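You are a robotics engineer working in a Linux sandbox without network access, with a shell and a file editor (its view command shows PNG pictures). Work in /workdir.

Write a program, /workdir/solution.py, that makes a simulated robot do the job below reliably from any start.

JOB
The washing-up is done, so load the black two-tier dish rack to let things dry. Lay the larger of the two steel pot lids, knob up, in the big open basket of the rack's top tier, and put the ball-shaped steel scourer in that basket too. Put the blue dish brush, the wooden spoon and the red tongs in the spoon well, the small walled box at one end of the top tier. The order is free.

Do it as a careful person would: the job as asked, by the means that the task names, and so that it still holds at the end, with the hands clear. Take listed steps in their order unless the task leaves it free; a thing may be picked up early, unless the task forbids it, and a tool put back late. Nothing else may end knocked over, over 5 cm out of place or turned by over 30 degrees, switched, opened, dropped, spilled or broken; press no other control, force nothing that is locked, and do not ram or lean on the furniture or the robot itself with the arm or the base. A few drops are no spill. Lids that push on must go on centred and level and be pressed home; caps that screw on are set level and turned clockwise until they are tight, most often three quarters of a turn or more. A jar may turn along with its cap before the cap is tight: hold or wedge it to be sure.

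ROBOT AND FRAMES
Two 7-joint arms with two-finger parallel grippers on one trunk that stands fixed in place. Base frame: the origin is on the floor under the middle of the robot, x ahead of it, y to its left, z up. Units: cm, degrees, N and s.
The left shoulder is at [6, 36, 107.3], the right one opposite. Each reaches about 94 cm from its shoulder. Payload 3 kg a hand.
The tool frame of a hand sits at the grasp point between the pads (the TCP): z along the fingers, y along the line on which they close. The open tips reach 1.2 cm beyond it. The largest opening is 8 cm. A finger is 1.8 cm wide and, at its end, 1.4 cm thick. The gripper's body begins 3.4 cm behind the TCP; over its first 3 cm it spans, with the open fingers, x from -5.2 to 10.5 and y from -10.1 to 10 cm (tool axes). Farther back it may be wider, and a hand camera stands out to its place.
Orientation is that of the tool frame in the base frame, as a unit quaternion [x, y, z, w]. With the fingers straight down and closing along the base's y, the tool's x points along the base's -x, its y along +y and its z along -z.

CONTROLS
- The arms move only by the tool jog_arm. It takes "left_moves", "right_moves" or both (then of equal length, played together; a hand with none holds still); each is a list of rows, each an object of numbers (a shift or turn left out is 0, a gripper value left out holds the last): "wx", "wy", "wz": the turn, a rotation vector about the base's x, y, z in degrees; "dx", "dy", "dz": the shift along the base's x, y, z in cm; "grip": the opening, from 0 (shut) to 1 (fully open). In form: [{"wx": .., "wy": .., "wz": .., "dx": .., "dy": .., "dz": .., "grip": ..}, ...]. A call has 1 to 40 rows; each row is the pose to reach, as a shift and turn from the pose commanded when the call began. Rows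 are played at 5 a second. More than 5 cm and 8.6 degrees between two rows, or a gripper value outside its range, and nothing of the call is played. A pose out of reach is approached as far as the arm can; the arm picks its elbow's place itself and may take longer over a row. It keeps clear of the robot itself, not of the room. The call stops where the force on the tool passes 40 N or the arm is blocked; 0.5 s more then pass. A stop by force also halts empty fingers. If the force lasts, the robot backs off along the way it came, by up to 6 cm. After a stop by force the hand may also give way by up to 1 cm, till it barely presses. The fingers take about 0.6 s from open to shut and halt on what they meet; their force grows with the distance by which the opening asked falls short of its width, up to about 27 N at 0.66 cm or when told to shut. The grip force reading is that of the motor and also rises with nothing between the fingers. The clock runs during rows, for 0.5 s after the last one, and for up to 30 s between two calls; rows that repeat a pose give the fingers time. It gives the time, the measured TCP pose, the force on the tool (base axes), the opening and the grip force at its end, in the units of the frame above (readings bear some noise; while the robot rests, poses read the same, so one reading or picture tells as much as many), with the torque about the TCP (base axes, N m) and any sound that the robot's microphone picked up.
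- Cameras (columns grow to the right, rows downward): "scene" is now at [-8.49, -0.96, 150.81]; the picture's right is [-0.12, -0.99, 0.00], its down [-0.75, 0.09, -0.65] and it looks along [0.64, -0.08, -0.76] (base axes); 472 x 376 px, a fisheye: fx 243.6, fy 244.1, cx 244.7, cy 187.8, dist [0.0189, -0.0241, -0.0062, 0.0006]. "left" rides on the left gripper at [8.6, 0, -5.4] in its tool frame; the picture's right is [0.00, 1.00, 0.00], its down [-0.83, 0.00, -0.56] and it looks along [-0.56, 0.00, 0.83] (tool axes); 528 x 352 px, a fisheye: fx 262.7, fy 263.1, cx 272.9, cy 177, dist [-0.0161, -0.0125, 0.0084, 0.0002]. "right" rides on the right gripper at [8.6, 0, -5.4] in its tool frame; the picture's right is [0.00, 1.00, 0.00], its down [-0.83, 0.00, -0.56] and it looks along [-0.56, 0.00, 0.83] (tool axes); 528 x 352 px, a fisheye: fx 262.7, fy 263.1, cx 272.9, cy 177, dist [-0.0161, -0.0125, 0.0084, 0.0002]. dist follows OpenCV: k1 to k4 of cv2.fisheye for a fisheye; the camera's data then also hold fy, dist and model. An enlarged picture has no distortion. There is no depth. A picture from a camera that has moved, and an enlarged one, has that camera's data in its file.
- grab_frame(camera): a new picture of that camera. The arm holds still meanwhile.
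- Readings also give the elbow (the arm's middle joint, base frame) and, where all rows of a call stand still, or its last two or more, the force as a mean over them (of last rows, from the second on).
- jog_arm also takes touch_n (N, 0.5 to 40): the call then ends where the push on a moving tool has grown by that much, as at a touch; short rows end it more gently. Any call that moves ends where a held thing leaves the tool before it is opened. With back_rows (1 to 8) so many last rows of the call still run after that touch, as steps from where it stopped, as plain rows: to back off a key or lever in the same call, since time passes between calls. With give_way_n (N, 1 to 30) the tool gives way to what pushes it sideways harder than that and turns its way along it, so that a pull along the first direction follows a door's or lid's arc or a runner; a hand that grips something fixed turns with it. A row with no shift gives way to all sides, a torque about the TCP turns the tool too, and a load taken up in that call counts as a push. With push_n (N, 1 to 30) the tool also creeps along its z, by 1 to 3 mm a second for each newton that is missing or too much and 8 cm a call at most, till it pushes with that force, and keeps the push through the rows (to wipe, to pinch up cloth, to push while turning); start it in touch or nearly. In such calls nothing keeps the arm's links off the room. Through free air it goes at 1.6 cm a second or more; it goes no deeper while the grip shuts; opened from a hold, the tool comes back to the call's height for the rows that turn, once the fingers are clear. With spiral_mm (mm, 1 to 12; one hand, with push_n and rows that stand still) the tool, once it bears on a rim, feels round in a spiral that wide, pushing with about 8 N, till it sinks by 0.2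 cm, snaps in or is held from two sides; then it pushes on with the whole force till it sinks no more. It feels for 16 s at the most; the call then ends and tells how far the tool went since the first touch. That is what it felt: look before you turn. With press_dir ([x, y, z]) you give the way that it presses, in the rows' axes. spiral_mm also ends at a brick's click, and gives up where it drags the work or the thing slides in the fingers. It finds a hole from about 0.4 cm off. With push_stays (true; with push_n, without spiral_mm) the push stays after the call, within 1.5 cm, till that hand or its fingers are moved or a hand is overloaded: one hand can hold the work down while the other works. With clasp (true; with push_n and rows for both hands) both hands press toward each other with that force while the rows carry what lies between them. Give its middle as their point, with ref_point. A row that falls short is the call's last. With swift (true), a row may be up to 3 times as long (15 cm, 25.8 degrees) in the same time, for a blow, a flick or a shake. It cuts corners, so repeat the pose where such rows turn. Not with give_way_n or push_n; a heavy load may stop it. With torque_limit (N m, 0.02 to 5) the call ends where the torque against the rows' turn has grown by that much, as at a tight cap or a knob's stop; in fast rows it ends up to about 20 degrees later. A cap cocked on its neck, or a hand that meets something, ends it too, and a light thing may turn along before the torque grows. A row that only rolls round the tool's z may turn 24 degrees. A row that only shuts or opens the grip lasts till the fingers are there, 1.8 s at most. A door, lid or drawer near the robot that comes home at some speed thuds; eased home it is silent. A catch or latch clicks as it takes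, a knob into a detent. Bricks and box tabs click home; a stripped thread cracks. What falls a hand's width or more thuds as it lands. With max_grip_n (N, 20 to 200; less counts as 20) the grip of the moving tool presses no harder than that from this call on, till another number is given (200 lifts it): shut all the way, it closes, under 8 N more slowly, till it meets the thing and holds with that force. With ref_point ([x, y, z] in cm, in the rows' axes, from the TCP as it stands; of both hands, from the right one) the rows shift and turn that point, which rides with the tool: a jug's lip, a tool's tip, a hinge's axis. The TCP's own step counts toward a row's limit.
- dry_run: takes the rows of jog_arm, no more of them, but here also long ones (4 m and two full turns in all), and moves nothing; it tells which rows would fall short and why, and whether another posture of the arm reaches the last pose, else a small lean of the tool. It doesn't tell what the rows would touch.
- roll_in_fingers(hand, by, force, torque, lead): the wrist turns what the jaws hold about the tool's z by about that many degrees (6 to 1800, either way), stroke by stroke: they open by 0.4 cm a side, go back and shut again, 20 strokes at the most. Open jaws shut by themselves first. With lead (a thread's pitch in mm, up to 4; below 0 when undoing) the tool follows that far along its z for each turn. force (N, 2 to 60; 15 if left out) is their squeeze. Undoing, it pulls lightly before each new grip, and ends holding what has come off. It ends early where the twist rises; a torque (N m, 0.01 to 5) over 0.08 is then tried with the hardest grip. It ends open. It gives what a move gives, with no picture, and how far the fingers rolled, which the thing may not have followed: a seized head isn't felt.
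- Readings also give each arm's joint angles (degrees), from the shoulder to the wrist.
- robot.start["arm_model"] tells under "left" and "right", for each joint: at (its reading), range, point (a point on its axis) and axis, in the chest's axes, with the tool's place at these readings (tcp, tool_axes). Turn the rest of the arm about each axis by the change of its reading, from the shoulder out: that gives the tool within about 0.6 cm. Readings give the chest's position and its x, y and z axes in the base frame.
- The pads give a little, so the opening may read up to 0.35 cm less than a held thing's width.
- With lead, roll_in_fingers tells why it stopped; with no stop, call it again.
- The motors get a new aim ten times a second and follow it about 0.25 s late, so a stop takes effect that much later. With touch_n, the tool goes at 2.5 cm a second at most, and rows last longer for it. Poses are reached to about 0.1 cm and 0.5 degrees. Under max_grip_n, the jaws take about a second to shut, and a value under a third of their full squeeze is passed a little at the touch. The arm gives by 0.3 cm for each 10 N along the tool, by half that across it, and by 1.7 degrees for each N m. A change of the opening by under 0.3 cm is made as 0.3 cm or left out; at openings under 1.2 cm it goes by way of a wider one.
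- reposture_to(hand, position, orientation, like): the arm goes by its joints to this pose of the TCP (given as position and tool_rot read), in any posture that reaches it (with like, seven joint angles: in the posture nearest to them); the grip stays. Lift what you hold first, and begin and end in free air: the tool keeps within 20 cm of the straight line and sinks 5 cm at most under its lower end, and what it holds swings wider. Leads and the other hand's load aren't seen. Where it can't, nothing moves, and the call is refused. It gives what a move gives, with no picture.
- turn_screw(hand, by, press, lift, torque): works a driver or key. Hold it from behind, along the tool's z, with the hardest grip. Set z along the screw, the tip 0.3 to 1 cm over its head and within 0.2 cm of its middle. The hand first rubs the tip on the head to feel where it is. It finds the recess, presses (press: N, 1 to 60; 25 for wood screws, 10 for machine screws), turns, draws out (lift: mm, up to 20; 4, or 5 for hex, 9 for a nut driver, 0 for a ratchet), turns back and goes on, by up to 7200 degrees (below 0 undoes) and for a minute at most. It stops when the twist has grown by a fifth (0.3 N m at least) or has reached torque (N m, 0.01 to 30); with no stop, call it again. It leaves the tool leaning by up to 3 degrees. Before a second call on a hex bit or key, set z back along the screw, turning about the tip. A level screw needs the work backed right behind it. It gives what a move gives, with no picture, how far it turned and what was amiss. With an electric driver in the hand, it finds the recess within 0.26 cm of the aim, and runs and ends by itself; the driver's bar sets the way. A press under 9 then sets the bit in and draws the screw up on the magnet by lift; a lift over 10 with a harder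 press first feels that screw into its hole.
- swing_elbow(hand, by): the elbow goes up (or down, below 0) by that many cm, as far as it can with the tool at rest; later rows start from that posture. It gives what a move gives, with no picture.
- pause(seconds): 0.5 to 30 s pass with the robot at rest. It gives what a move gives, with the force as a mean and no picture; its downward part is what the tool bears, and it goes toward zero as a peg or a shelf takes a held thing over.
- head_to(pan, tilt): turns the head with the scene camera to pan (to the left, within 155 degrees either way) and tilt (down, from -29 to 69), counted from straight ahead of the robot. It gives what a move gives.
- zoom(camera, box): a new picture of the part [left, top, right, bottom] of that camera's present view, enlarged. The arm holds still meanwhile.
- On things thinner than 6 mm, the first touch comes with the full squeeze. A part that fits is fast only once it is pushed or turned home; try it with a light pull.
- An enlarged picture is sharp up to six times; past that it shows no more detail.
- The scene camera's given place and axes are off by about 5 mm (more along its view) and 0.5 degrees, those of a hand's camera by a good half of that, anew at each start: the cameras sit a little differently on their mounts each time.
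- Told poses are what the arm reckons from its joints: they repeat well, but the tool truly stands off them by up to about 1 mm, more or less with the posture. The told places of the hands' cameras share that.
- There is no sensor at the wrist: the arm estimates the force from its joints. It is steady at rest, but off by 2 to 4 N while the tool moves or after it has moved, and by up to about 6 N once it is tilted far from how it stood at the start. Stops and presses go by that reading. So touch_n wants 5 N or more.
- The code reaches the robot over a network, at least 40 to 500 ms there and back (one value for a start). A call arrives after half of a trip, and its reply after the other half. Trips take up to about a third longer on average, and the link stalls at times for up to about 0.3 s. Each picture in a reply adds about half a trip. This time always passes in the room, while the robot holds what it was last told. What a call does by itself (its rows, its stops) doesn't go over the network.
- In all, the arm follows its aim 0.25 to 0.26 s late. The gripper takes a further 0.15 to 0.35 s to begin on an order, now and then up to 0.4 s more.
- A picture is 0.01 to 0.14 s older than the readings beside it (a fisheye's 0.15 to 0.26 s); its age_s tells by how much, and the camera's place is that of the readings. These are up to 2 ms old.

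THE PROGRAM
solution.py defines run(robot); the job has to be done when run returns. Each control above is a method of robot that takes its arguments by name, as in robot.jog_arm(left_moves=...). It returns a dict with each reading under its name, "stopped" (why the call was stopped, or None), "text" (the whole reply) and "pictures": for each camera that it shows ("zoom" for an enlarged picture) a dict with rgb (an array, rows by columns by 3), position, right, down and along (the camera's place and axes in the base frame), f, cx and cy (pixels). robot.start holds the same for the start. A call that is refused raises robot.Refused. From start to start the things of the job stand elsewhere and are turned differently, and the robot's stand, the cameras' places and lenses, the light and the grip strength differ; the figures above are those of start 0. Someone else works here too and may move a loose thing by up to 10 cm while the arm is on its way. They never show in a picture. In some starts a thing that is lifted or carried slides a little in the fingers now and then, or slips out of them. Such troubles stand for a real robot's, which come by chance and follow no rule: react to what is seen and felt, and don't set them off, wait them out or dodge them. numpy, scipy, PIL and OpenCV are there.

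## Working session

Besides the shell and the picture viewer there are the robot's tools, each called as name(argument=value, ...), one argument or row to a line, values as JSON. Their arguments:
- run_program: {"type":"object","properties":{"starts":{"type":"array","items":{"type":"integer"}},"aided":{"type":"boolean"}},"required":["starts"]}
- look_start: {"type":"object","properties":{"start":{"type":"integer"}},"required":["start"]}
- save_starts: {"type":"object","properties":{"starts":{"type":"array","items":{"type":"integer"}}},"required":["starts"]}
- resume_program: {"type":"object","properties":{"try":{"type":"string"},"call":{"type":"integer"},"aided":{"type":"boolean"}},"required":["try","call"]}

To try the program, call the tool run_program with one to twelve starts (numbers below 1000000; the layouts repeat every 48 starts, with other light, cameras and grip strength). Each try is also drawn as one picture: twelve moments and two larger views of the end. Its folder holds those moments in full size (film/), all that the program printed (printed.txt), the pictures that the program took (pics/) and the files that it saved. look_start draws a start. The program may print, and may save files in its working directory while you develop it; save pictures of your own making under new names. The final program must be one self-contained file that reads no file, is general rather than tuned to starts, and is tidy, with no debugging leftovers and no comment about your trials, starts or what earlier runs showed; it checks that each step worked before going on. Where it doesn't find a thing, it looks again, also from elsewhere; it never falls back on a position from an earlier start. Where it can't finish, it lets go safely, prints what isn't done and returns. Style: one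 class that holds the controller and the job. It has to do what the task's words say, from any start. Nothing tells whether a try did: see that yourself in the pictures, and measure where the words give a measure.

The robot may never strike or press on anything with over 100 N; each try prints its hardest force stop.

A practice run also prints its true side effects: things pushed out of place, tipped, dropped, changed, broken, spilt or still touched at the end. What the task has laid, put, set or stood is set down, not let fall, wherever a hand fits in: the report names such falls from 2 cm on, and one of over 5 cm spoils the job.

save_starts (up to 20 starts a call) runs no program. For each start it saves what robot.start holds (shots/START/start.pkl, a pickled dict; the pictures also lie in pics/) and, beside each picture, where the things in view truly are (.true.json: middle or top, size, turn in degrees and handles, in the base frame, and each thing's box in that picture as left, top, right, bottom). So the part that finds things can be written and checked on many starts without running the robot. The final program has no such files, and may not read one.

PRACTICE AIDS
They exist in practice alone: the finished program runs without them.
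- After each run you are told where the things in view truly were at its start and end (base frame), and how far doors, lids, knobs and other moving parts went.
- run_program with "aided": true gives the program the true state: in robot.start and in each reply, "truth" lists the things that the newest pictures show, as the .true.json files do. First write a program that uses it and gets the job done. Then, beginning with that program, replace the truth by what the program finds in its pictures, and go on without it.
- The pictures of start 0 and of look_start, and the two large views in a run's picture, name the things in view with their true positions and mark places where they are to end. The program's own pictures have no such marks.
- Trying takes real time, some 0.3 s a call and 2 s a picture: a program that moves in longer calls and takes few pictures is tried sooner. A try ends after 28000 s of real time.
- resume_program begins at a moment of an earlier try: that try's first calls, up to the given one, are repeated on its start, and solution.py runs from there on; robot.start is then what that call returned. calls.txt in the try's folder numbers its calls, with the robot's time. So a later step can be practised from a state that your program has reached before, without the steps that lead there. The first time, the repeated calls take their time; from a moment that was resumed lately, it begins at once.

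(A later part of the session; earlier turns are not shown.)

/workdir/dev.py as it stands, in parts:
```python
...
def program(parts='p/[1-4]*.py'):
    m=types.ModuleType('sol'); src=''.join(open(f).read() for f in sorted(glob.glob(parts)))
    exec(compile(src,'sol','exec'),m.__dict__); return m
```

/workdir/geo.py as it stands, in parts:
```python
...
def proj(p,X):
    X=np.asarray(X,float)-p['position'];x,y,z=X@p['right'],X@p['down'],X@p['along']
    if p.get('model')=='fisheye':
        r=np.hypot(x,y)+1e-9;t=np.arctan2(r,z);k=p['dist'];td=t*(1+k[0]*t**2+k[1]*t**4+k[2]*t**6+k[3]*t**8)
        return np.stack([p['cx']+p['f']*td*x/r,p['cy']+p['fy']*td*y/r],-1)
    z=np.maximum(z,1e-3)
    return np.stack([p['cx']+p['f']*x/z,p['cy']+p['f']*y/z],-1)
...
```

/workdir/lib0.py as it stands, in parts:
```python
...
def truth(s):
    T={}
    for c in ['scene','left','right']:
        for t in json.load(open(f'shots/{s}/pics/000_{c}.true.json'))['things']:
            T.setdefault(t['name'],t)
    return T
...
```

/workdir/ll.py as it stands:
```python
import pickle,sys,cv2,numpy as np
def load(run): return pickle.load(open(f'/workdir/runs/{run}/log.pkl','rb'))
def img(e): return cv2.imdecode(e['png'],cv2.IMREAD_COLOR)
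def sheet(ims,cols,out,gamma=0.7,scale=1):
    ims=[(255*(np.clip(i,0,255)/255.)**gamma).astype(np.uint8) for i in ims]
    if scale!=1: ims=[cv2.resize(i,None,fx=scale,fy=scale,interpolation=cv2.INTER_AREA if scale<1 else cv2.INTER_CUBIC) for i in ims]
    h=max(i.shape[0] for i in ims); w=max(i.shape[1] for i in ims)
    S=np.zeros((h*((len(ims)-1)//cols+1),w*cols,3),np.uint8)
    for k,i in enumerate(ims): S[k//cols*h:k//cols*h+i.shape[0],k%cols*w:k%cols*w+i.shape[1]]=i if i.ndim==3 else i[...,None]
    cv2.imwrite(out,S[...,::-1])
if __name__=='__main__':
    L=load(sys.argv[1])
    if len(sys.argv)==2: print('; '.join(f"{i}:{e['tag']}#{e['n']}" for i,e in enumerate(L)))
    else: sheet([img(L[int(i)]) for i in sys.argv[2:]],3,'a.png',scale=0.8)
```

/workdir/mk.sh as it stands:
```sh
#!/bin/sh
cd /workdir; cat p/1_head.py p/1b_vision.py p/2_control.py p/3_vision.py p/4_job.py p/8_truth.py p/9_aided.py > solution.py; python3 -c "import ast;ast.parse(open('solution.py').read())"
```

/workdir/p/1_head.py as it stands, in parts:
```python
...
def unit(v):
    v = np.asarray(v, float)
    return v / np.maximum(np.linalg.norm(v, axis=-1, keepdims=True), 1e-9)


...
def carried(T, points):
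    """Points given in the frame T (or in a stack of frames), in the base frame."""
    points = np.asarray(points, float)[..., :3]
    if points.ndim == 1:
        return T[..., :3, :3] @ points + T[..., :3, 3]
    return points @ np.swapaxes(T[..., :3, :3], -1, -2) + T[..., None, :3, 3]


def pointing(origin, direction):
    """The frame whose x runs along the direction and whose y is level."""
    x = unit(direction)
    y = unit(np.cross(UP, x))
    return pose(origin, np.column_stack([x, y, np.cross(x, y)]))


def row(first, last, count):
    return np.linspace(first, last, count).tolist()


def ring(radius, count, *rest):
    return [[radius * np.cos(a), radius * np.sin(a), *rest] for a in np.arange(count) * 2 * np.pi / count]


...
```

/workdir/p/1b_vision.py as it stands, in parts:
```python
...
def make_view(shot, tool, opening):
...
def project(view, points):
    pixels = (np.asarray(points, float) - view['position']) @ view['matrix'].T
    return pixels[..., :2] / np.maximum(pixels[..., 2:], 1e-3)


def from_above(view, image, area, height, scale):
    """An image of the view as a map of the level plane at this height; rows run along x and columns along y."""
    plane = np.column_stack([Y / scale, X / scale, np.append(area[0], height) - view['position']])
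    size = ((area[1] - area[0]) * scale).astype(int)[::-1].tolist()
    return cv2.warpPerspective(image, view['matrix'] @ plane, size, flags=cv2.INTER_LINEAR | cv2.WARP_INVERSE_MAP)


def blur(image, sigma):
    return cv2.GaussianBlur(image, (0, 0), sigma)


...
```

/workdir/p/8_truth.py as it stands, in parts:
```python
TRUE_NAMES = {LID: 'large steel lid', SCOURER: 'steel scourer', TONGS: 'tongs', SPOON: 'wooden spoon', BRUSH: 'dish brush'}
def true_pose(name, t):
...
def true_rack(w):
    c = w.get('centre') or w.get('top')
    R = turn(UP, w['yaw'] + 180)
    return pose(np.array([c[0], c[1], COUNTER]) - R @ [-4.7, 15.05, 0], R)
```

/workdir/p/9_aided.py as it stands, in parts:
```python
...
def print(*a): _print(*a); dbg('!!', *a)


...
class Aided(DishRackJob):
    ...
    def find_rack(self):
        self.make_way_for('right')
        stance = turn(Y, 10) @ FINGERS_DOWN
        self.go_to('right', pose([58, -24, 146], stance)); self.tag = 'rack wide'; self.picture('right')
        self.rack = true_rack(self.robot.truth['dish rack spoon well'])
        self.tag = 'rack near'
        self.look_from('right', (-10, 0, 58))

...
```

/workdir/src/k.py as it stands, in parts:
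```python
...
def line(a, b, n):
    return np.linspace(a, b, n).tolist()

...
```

View /workdir/a.png

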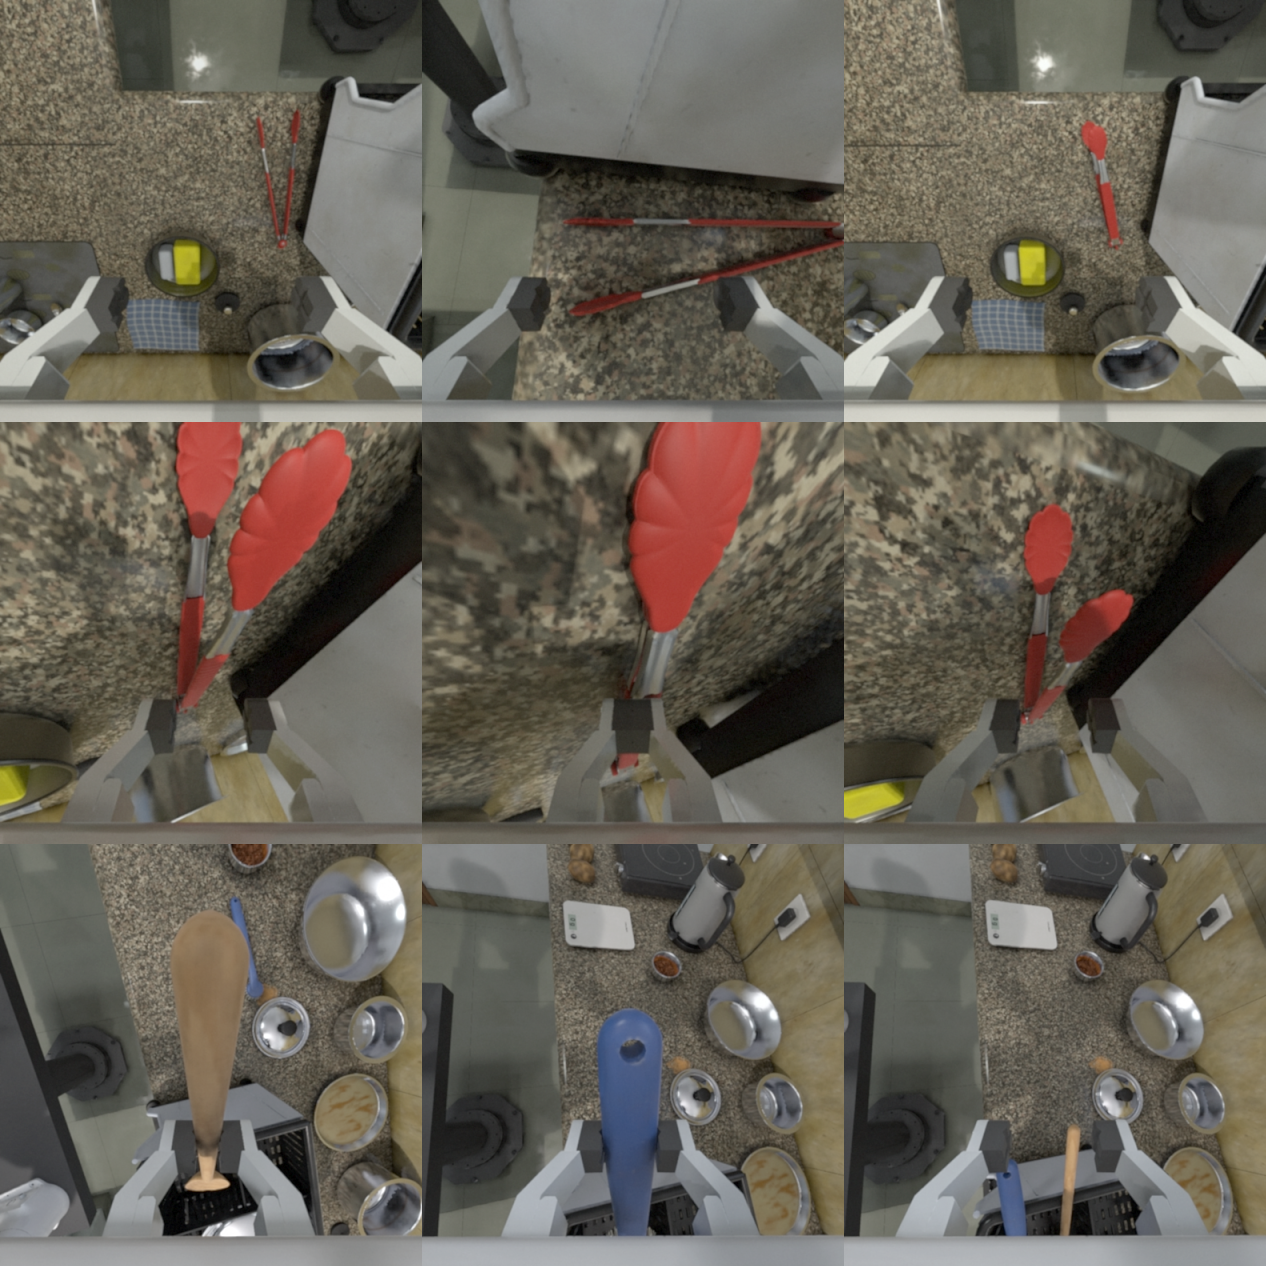

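```bash
cd /workdir; cat > v1.py <<'E'
from ll import *
L=load('012_start2'); 
print('; '.join(f"{i}:{e['tag']}" for i,e in enumerate(L) if 'survey' not in e['tag']))
ims=[img(L[i]) for i in (0,1)]+[img(e) for e in L[-4:]]
sheet(ims,3,'a.png',gamma=0.55)
E
python3 v1.py
```

```text
0:rack wide; 1:rack near; 6:hover large lid; 7:carried large lid; 8:left large lid; 13:hover scourer; 14:carried scourer; 15:left scourer; 20:hover scourer; 21:setback scourer; 26:hover scourer; 27:carried scourer; 28:left scourer; 33:hover wooden spoon; 34:carried wooden spoon; 35:left wooden spoon; 40:hover tongs; 41:carried tongs; 42:left tongs; 47:hover dish brush; 48:carried dish brush; 49:left dish brush
```

View /workdir/a.png

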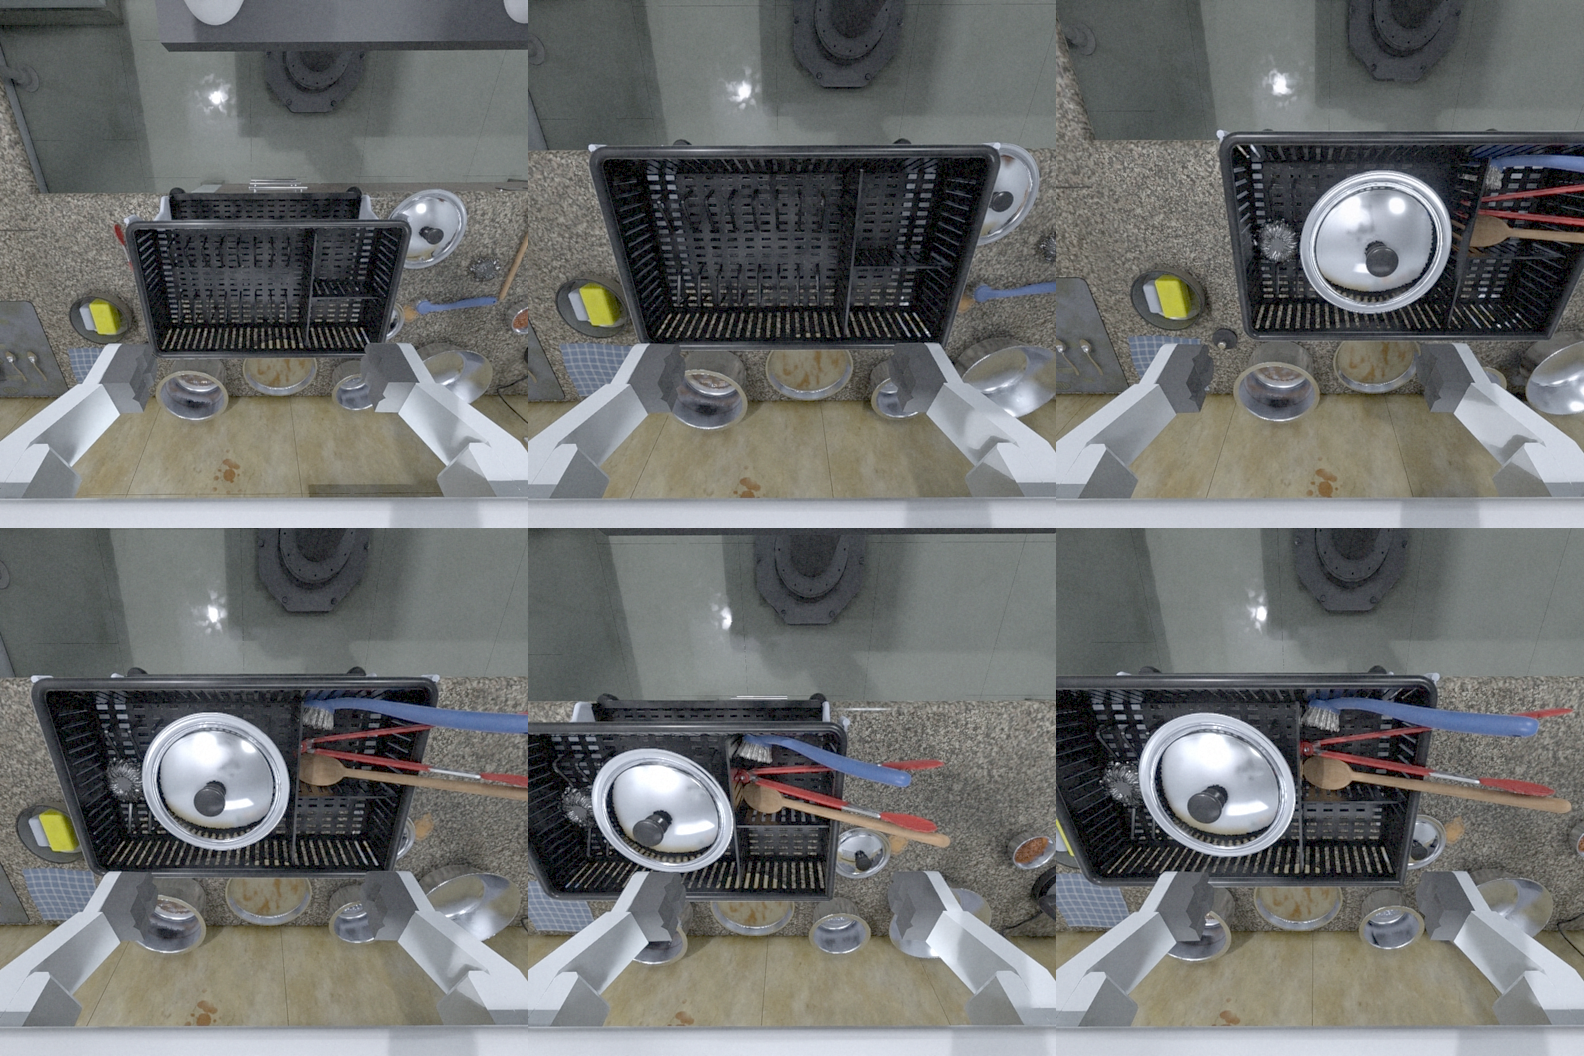

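```bash
cd /workdir; cat dev.py; cat > v2.py <<'E'
from ll import *
import dev
P=dev.program(['1_head','1b_vision','8_truth'])
L=load('012_start2')
def view(e): return P.make_view(dict(e['shot'],rgb=img(e)),e['tool'],e['width'])
rack=P.true_rack(L[1]['truth']['dish rack spoon well']); print(rack[:3,3])
area=rack[:2,3]+np.array([[-16,-26],[16,26]])
ims=[]
for i,h in ((1,17.6),(1,22),(0,22),(len(L)-4,21)):
    v=view(L[i]); o=P.from_above(v,v['rgb'],area,86+h,14)
    o=(255*np.clip(o/130,0,1)**0.7).astype(np.uint8).copy()
    for y in range(-25,26,5): cv2.line(o,((y+26)*14,0),((y+26)*14,12),(255,0,0)); cv2.putText(o,str(y),((y+26)*14,24),0,0.4,(255,255,0))
    for x in range(-15,16,5): cv2.line(o,(0,(x+16)*14),(12,(x+16)*14),(255,0,0)); cv2.putText(o,str(x),(14,(x+16)*14),0,0.4,(255,255,0))
    ims.append(o)
sheet(ims,2,'a.png',gamma=1)
E
python3 v2.py
```

```text
"""offline helpers: load program parts as a module, truth -> poses"""
import glob,types,sys,numpy as np
def program(parts='p/[1-4]*.py'):
    m=types.ModuleType('sol'); src=''.join(open(f).read() for f in sorted(glob.glob(parts)))
    exec(compile(src,'sol','exec'),m.__dict__); return mTraceback (most recent call last):
  File "/workdir/v2.py", line 3, in <module>
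    P=dev.program(['1_head','1b_vision','8_truth'])
  File "/workdir/dev.py", line 4, in program
    m=types.ModuleType('sol'); src=''.join(open(f).read() for f in sorted(glob.glob(parts)))
                                                                          ~~~~~~~~~^^^^^^^
    return list(iglob(pathname, root_dir=root_dir, dir_fd=dir_fd, recursive=recursive,
                      include_hidden=include_hidden))
    dirname, basename = os.path.split(pathname)
                        ~~~~~~~~~~~~~^^^^^^^^^^
  File "<frozen posixpath>", line 103, in split
TypeError: expected str, bytes or os.PathLike object, not list
```

View /workdir/a.png

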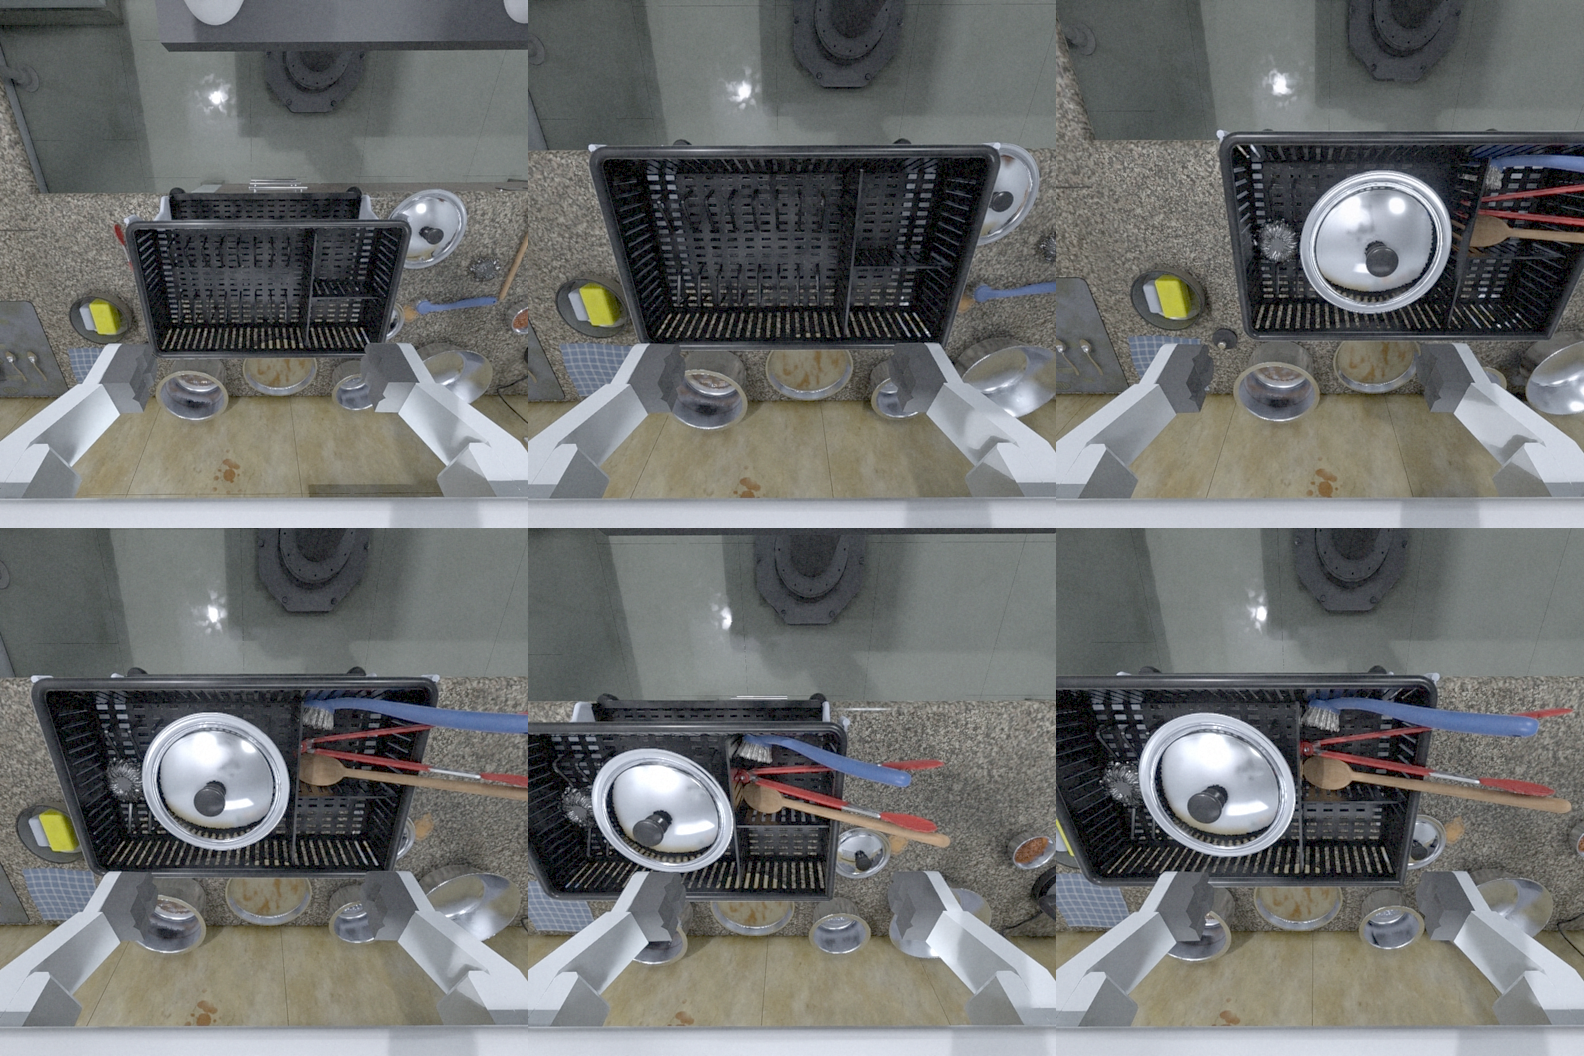

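```bash
cd /workdir; sed -i "s#dev.program(\[.*\])#dev.program('p/[18]*.py')#" v2.py; python3 v2.py && echo ok
```

```text
[ 63.7  -24.85  86.  ]
ok
```

View /workdir/a.png

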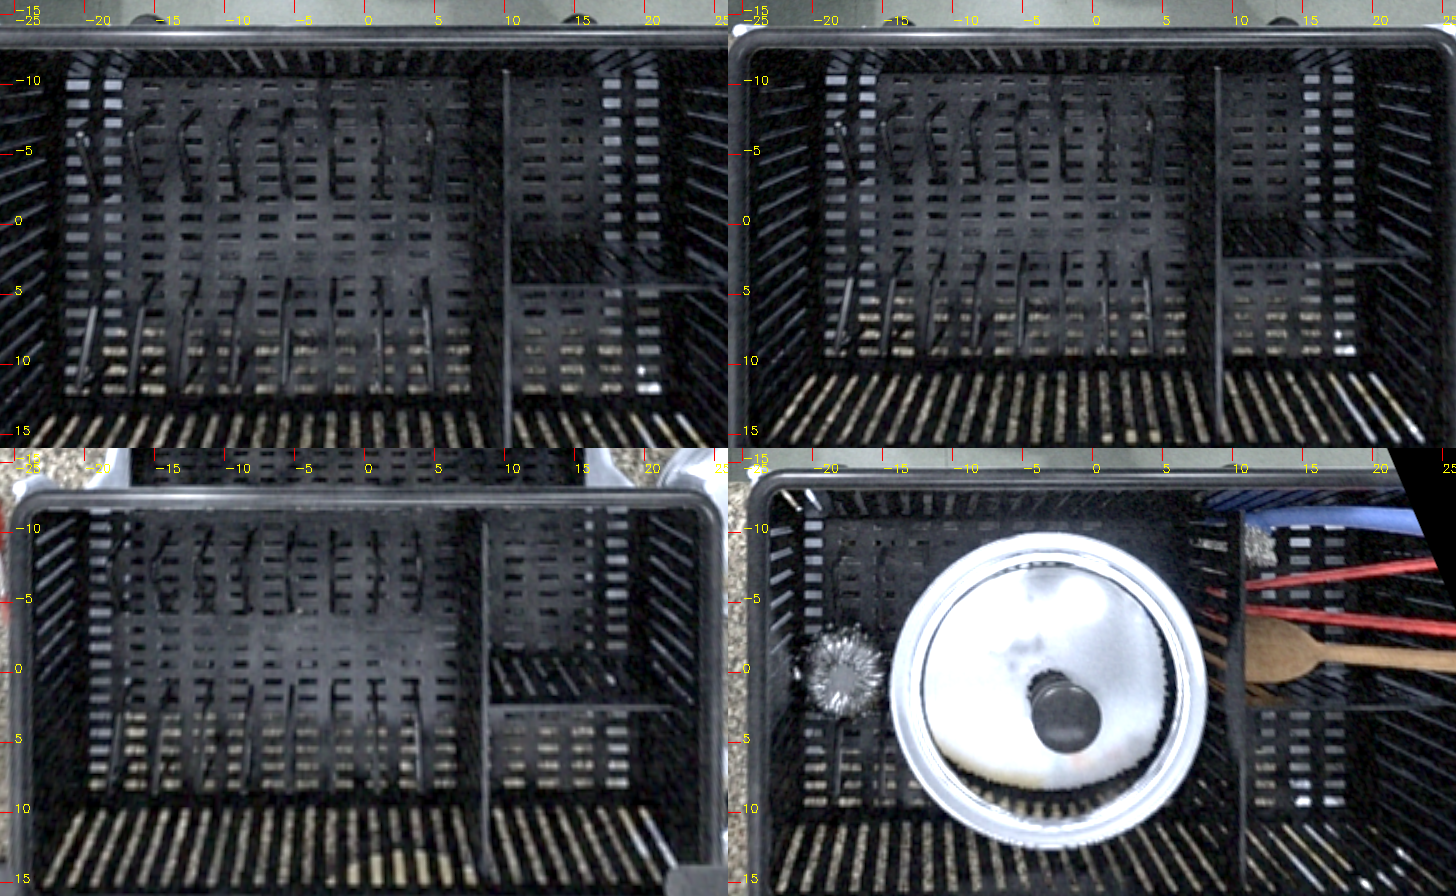

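```bash
cd /workdir; cat > v3.py <<'E'
from ll import *
import dev
P=dev.program('p/[18]*.py')
def view(e): return P.make_view(dict(e['shot'],rgb=img(e)),e['tool'],e['width'])
ims=[]
for s in (1,3,4):
    L=load(f'012_start{s}')
    rack=P.true_rack(L[1]['truth']['dish rack spoon well'])
    area=rack[:2,3]+np.array([[-18,21],[36,95]])
    v=view(L[3]); o=P.from_above(v,v['rgb'],area,87,7)
    lg=np.log(P.blur(o,1.2)+6); ref=np.median(lg[50:250].reshape(-1,3),0); print(s,np.exp(ref)-6)
    lg=lg-ref
    ims+= [np.clip(o*1.3,0,255),np.clip(128+np.dstack([(lg[...,0]-lg[...,1])*400]*3),0,255),np.clip(128+np.dstack([(lg[...,2]-lg[...,0])*400]*3),0,255)]
sheet(ims,3,'a.png',gamma=1)
E
python3 v3.py
```

```text
1 [71.94064  66.713264 56.4104  ]
3 [76.265526 74.3377   66.319626]
4 [53.571785 51.938602 45.450733]
```

View /workdir/a.png

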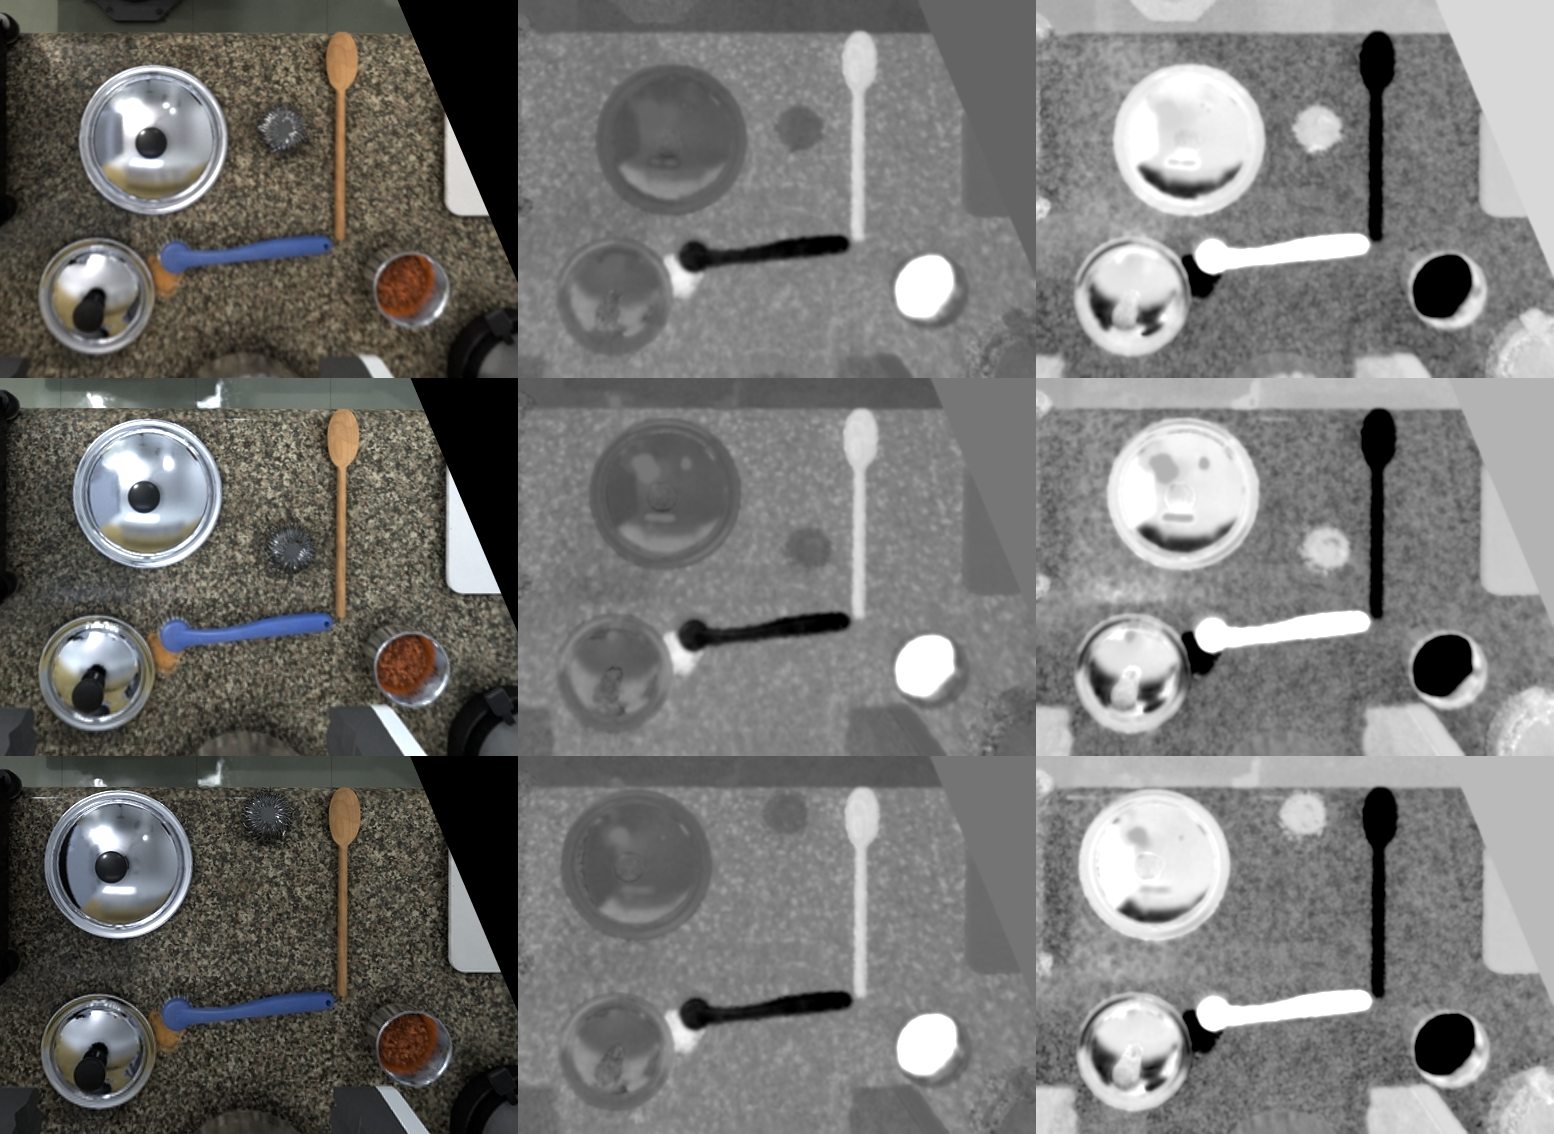

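```bash
cd /workdir; cat lib0.py geo.py | head -70; python3 - <<'E'
from lib0 import *
t=truth(0)
for k in (t if isinstance(t,dict) else {x['name']:x for x in t}).items(): print(k)
E
```

```text
import json,pickle,numpy as np
def truth(s):
    T={}
    for c in ['scene','left','right']:
        for t in json.load(open(f'shots/{s}/pics/000_{c}.true.json'))['things']:
            T.setdefault(t['name'],t)
    return T
def start(s): return pickle.load(open(f'shots/{s}/start.pkl','rb'))
import json,cv2,numpy as np
def load(path):
    d=json.load(open(path+'.json'));d['rgb']=cv2.imread(path+'.png')[:,:,::-1].copy()
    for k in ['position','right','down','along']:d[k]=np.array(d[k],float)
    return d
def proj(p,X):
    X=np.asarray(X,float)-p['position'];x,y,z=X@p['right'],X@p['down'],X@p['along']
    if p.get('model')=='fisheye':
        r=np.hypot(x,y)+1e-9;t=np.arctan2(r,z);k=p['dist'];td=t*(1+k[0]*t**2+k[1]*t**4+k[2]*t**6+k[3]*t**8)
        return np.stack([p['cx']+p['f']*td*x/r,p['cy']+p['fy']*td*y/r],-1)
    z=np.maximum(z,1e-3)
    return np.stack([p['cx']+p['f']*x/z,p['cy']+p['f']*y/z],-1)
def ray(p,u,v):
    d=p['along']+p['right']*(u-p['cx'])/p['f']+p['down']*(v-p['cy'])/p['f'];return d/np.linalg.norm(d)
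def tri(*obs):
    A=np.zeros((3,3));b=np.zeros(3)
    for p,u,v in obs:
        d=ray(p,u,v);M=np.eye(3)-np.outer(d,d);A+=M;b+=M@p['position']
    X=np.linalg.solve(A,b)
    return X.round(2),[round(float(np.linalg.norm(np.cross(X-p['position'],ray(p,u,v)))),2) for p,u,v in obs]
def onz(p,u,v,z):
    d=ray(p,u,v);return (p['position']+d*(z-p['position'][2])/d[2]).round(2)
def ortho(p,x0,x1,y0,y1,z,s=10):
    X,Y=np.meshgrid(np.arange(x1,x0,-1/s),np.arange(y1,y0,-1/s),indexing='ij')
    uv=proj(p,np.dstack([X,Y,np.full_like(X,z)])).astype(np.float32)
    return cv2.remap(p['rgb'],uv[...,0],uv[...,1],cv2.INTER_LINEAR)
('large steel lid', {'name': 'large steel lid', 'centre': [62.4, 15.5, 88.9], 'size': [21.4, 21.4, 5.8], 'yaw': 104.0, 'tilt': 0, 'foot_top_z': [86.0, 91.8], 'handles': [[62.4, 15.5, 91.0]], 'box': [154, 143, 208, 182]})
('dish rack top basket', {'name': 'dish rack top basket', 'top': [64.4, -31.5, 103.6], 'size': [22.0, 28.0], 'yaw': -180.0})
('steel scourer', {'name': 'steel scourer', 'centre': [54.5, 35.5, 87.7], 'size': [7.4, 7.4, 3.5], 'yaw': -125.0, 'tilt': 0, 'foot_top_z': [86.0, 89.5], 'box': [119, 171, 137, 188]})
('dish brush', {'name': 'dish brush', 'centre': [81.0, 31.0, 88.0], 'size': [25.0, 5.0, 3.9], 'yaw': -88.0, 'tilt': 0, 'foot_top_z': [86.0, 89.9], 'handles': [[80.7, 37.5, 87.3]], 'box': [125, 125, 177, 143]})
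('dish rack spoon well', {'name': 'dish rack spoon well', 'top': [59.0, -9.8, 103.6], 'size': [11.0, 13.0], 'yaw': -180.0})
('wooden spoon', {'name': 'wooden spoon', 'centre': [65.0, 45.0, 86.8], 'size': [29.9, 4.8, 1.6], 'yaw': 180.0, 'tilt': 0, 'foot_top_z': [86.0, 87.6], 'handles': [[70.9, 45.0, 86.6]], 'box': [102, 142, 123, 191]})
('tongs', {'name': 'tongs', 'centre': [63.8, -62.4, 87.5], 'size': [26.9, 4.5, 3.0], 'yaw': -122.0, 'tilt': 0, 'foot_top_z': [86.0, 89.0], 'handles': [[64.2, -59.0, 87.5]], 'box': [350, 138, 388, 153]})
('dish rack', {'name': 'dish rack', 'centre': [62.5, -24.4, 99.7], 'size': [29.7, 46.9, 27.4], 'yaw': -180.0, 'tilt': 0, 'foot_top_z': [86.0, 113.4], 'box': [217, 72, 367, 184]})
```

```bash
cd /workdir; cat > v4.py <<'E'
from lib0 import *; from geo import *
import dev
P=dev.program('p/[18]*.py')
np.set_printoptions(precision=2,suppress=True,linewidth=200)
R={}
racks=[]
for s in range(48):
    T=truth(s); rack=P.true_rack(T['dish rack spoon well']); racks.append([*rack[:2,3],T['dish rack']['yaw'],T['dish rack spoon well']['top'][2]])
    for cam in ('left','right','scene'):
        p=load(f'shots/{s}/pics/000_{cam}'); lg=np.log(cv2.GaussianBlur(p['rgb'].astype(np.float32),(0,0),0.7)+6)
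        def samp(X):
            uv=proj(p,X).round().astype(int); ok=(uv[:,0]>30)&(uv[:,0]<lg.shape[1]-30)&(uv[:,1]>2)&(uv[:,1]<(215 if cam!='scene' else 370))
            if ok.sum()<3: return None
            c=lg[uv[ok,1],uv[ok,0]]; return np.median(np.column_stack([c[:,0]-c[:,1],c[:,2]-c[:,0],c.mean(1)]),0)
        g=np.array([[x,y,0] for x in np.arange(-11,12,1.) for y in (np.arange(32,60,1.) if cam!='right' else np.arange(-65,-42,1.))])
        ref=samp(P.carried(rack,g))
        if ref is None: continue
        R.setdefault((cam,'granite abs'),[]).append(ref)
        for name,pts in ((P.SPOON,P.row([2,0,1],[6,0,1],8)),(P.BRUSH,P.row([14,0,2.2],[22,0,1.2],8)),(P.SCOURER,P.ring(1,8,3)),(P.LID,P.ring(9.8,24,1)),(P.TONGS,P.row([2,.1,1.5],[6,.6,1.5],8))):
            if (cam=='right')!=(name==P.TONGS) or P.TRUE_NAMES[name] not in T: continue
            c=samp(P.carried(P.true_pose(name,T[P.TRUE_NAMES[name]]),pts))
            if c is not None: R.setdefault((cam,name),[]).append(c-ref)
for k,v in sorted(R.items()): v=np.array(v); print(k,len(v),*[np.percentile(v[:,i],[2,10,50,90,98]) for i in range(3)])
print(np.unique(np.round(racks,1),axis=0))
E
python3 v4.py
```

```text
Traceback (most recent call last):
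  File "/workdir/v4.py", line 8, in <module>
    T=truth(s); rack=P.true_rack(T['dish rack spoon well']); racks.append([*rack[:2,3],T['dish rack']['yaw'],T['dish rack spoon well']['top'][2]])
                                                                                       ~^^^^^^^^^^^^^
KeyError: 'dish rack'
```

```bash
cd /workdir; sed -i "s/T\['dish rack'\]\['yaw'\]/T['dish rack spoon well']['yaw']/" v4.py; python3 v4.py
```

```text
('left', 'dish brush') 44 [-0.29 -0.28 -0.25 -0.2  -0.11] [0.44 0.65 0.73 0.83 0.87] [-0.3  -0.24 -0.17 -0.07  0.  ]
('left', 'granite abs') 48 [-0.04 -0.02  0.02  0.05  0.08] [-0.22 -0.19 -0.08  0.03  0.04] [4.17 4.22 4.36 4.48 4.59]
('left', 'large lid') 48 [-0.09 -0.09 -0.06 -0.04 -0.03] [0.09 0.12 0.21 0.28 0.31] [0.44 0.48 0.59 0.7  0.71]
('left', 'scourer') 48 [-0.07 -0.06 -0.04 -0.01 -0.01] [0.02 0.03 0.14 0.19 0.21] [-0.52 -0.46 -0.34 -0.21 -0.06]
('left', 'wooden spoon') 48 [0.22 0.23 0.25 0.28 0.29] [-0.67 -0.66 -0.53 -0.48 -0.47] [0.01 0.11 0.21 0.28 0.31]
('right', 'granite abs') 48 [0.02 0.03 0.07 0.12 0.16] [-0.37 -0.33 -0.23 -0.15 -0.12] [4.03 4.07 4.23 4.4  4.46]
('right', 'tongs') 46 [-0.14 -0.12 -0.08  0.39  0.56] [-0.49 -0.33  0.28  0.36  0.4 ] [-2.39 -2.21 -1.19 -0.34  0.23]
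('scene', 'dish brush') 48 [-0.25 -0.24 -0.21 -0.12 -0.09] [0.34 0.45 0.65 0.71 0.75] [-0.6  -0.33 -0.13 -0.03  0.03]
('scene', 'granite abs') 48 [-0.06 -0.04  0.02  0.06  0.09] [-0.28 -0.2  -0.11  0.02  0.08] [4.   4.03 4.22 4.4  4.44]
('scene', 'large lid') 48 [-0.08 -0.07 -0.04 -0.02 -0.02] [0.05 0.08 0.15 0.24 0.28] [0.06 0.15 0.33 0.45 0.5 ]
('scene', 'scourer') 48 [-0.08 -0.06 -0.04 -0.02 -0.01] [0.02 0.05 0.11 0.2  0.22] [-0.59 -0.52 -0.34 -0.19 -0.15]
('scene', 'wooden spoon') 48 [0.21 0.22 0.24 0.26 0.26] [-0.59 -0.58 -0.52 -0.46 -0.42] [0.05 0.14 0.24 0.31 0.33]
[[  63.6  -29.8  180.   103.6]
 [  63.6  -24.8  180.   103.6]
 [  63.7  -29.8 -180.   103.6]
 [  63.7  -24.8 -180.   103.6]
 [  68.6  -24.8  180.   103.6]
 [  68.6  -19.8  180.   103.6]
 [  68.7  -29.8 -180.   103.6]
 [  68.7  -24.8 -180.   103.6]]
```

```bash
cd /workdir; cat > v5.py <<'E'
from ll import *
import dev
P=dev.program('p/[18]*.py')
def view(e): return P.make_view(dict(e['shot'],rgb=img(e)),e['tool'],e['width'])
def strip(v,T,z=0,s=24):
    X,Y=np.meshgrid(np.arange(-4,32,1/s),np.arange(5,-5,-1/s))
    uv=P.project(v,P.carried(T,np.dstack([X,Y,X*0+z]))).astype(np.float32)
    o=cv2.remap(v['rgb'],uv[...,0],uv[...,1],cv2.INTER_CUBIC); o=(255*np.clip(o/220,0,1)**0.7).astype(np.uint8).copy()
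    for x in range(-4,32,2): cv2.line(o,((x+4)*s,0),((x+4)*s,8),(255,255,0)); cv2.putText(o,str(x),((x+4)*s-5,20),0,0.4,(255,255,0))
    for y in range(-4,5): cv2.line(o,(0,(5-y)*s),(8,(5-y)*s),(255,255,0)); cv2.putText(o,str(y),(10,(5-y)*s+4),0,0.4,(255,255,0))
    return o
ims=[]
L=load('012_start2'); e=L[-1]; t=e['truth']['dish brush']; print(t, e['truth']['tongs'])
c=np.array(t['centre']); d=P.unit(np.array(t['handles'][0])-c)
ims.append(strip(view(e),P.pointing(c-12.5*d,d))); ims.append(strip(view(L[-3]),P.pointing(c-12.5*d,d)))
for run,i,name,z in (('012_start2',47,P.BRUSH,2),('012_start2',4,P.BRUSH,2),('012_start2',4,P.SPOON,.7),('012_start2',33,P.SPOON,.7),('012_start2',37,P.TONGS,1.5),('012_start2',38,P.TONGS,1.5),('012_start1',53,P.TONGS,0),('012_start1',55,P.TONGS,3)):
    e=load(run)[i]; ims.append(strip(view(e),P.true_pose(name,e['truth'][P.TRUE_NAMES[name]]),z))
sheet(ims,2,'a.png',gamma=1)
E
python3 v5.py
```

```text
{'name': 'dish brush', 'centre': [53.4, -7.0, 112.8], 'size': [25.0, 5.0, 3.9], 'yaw': -81.0, 'tilt': 106, 'foot_top_z': [101.8, 123.9], 'handles': [[53.4, -2.6, 117.6]]} {'name': 'tongs', 'centre': [55.9, -5.2, 112.7], 'size': [26.9, 4.5, 3.0], 'yaw': 99.0, 'tilt': 37, 'foot_top_z': [103.3, 122.2], 'handles': [[57.8, -7.6, 110.9]]}
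```

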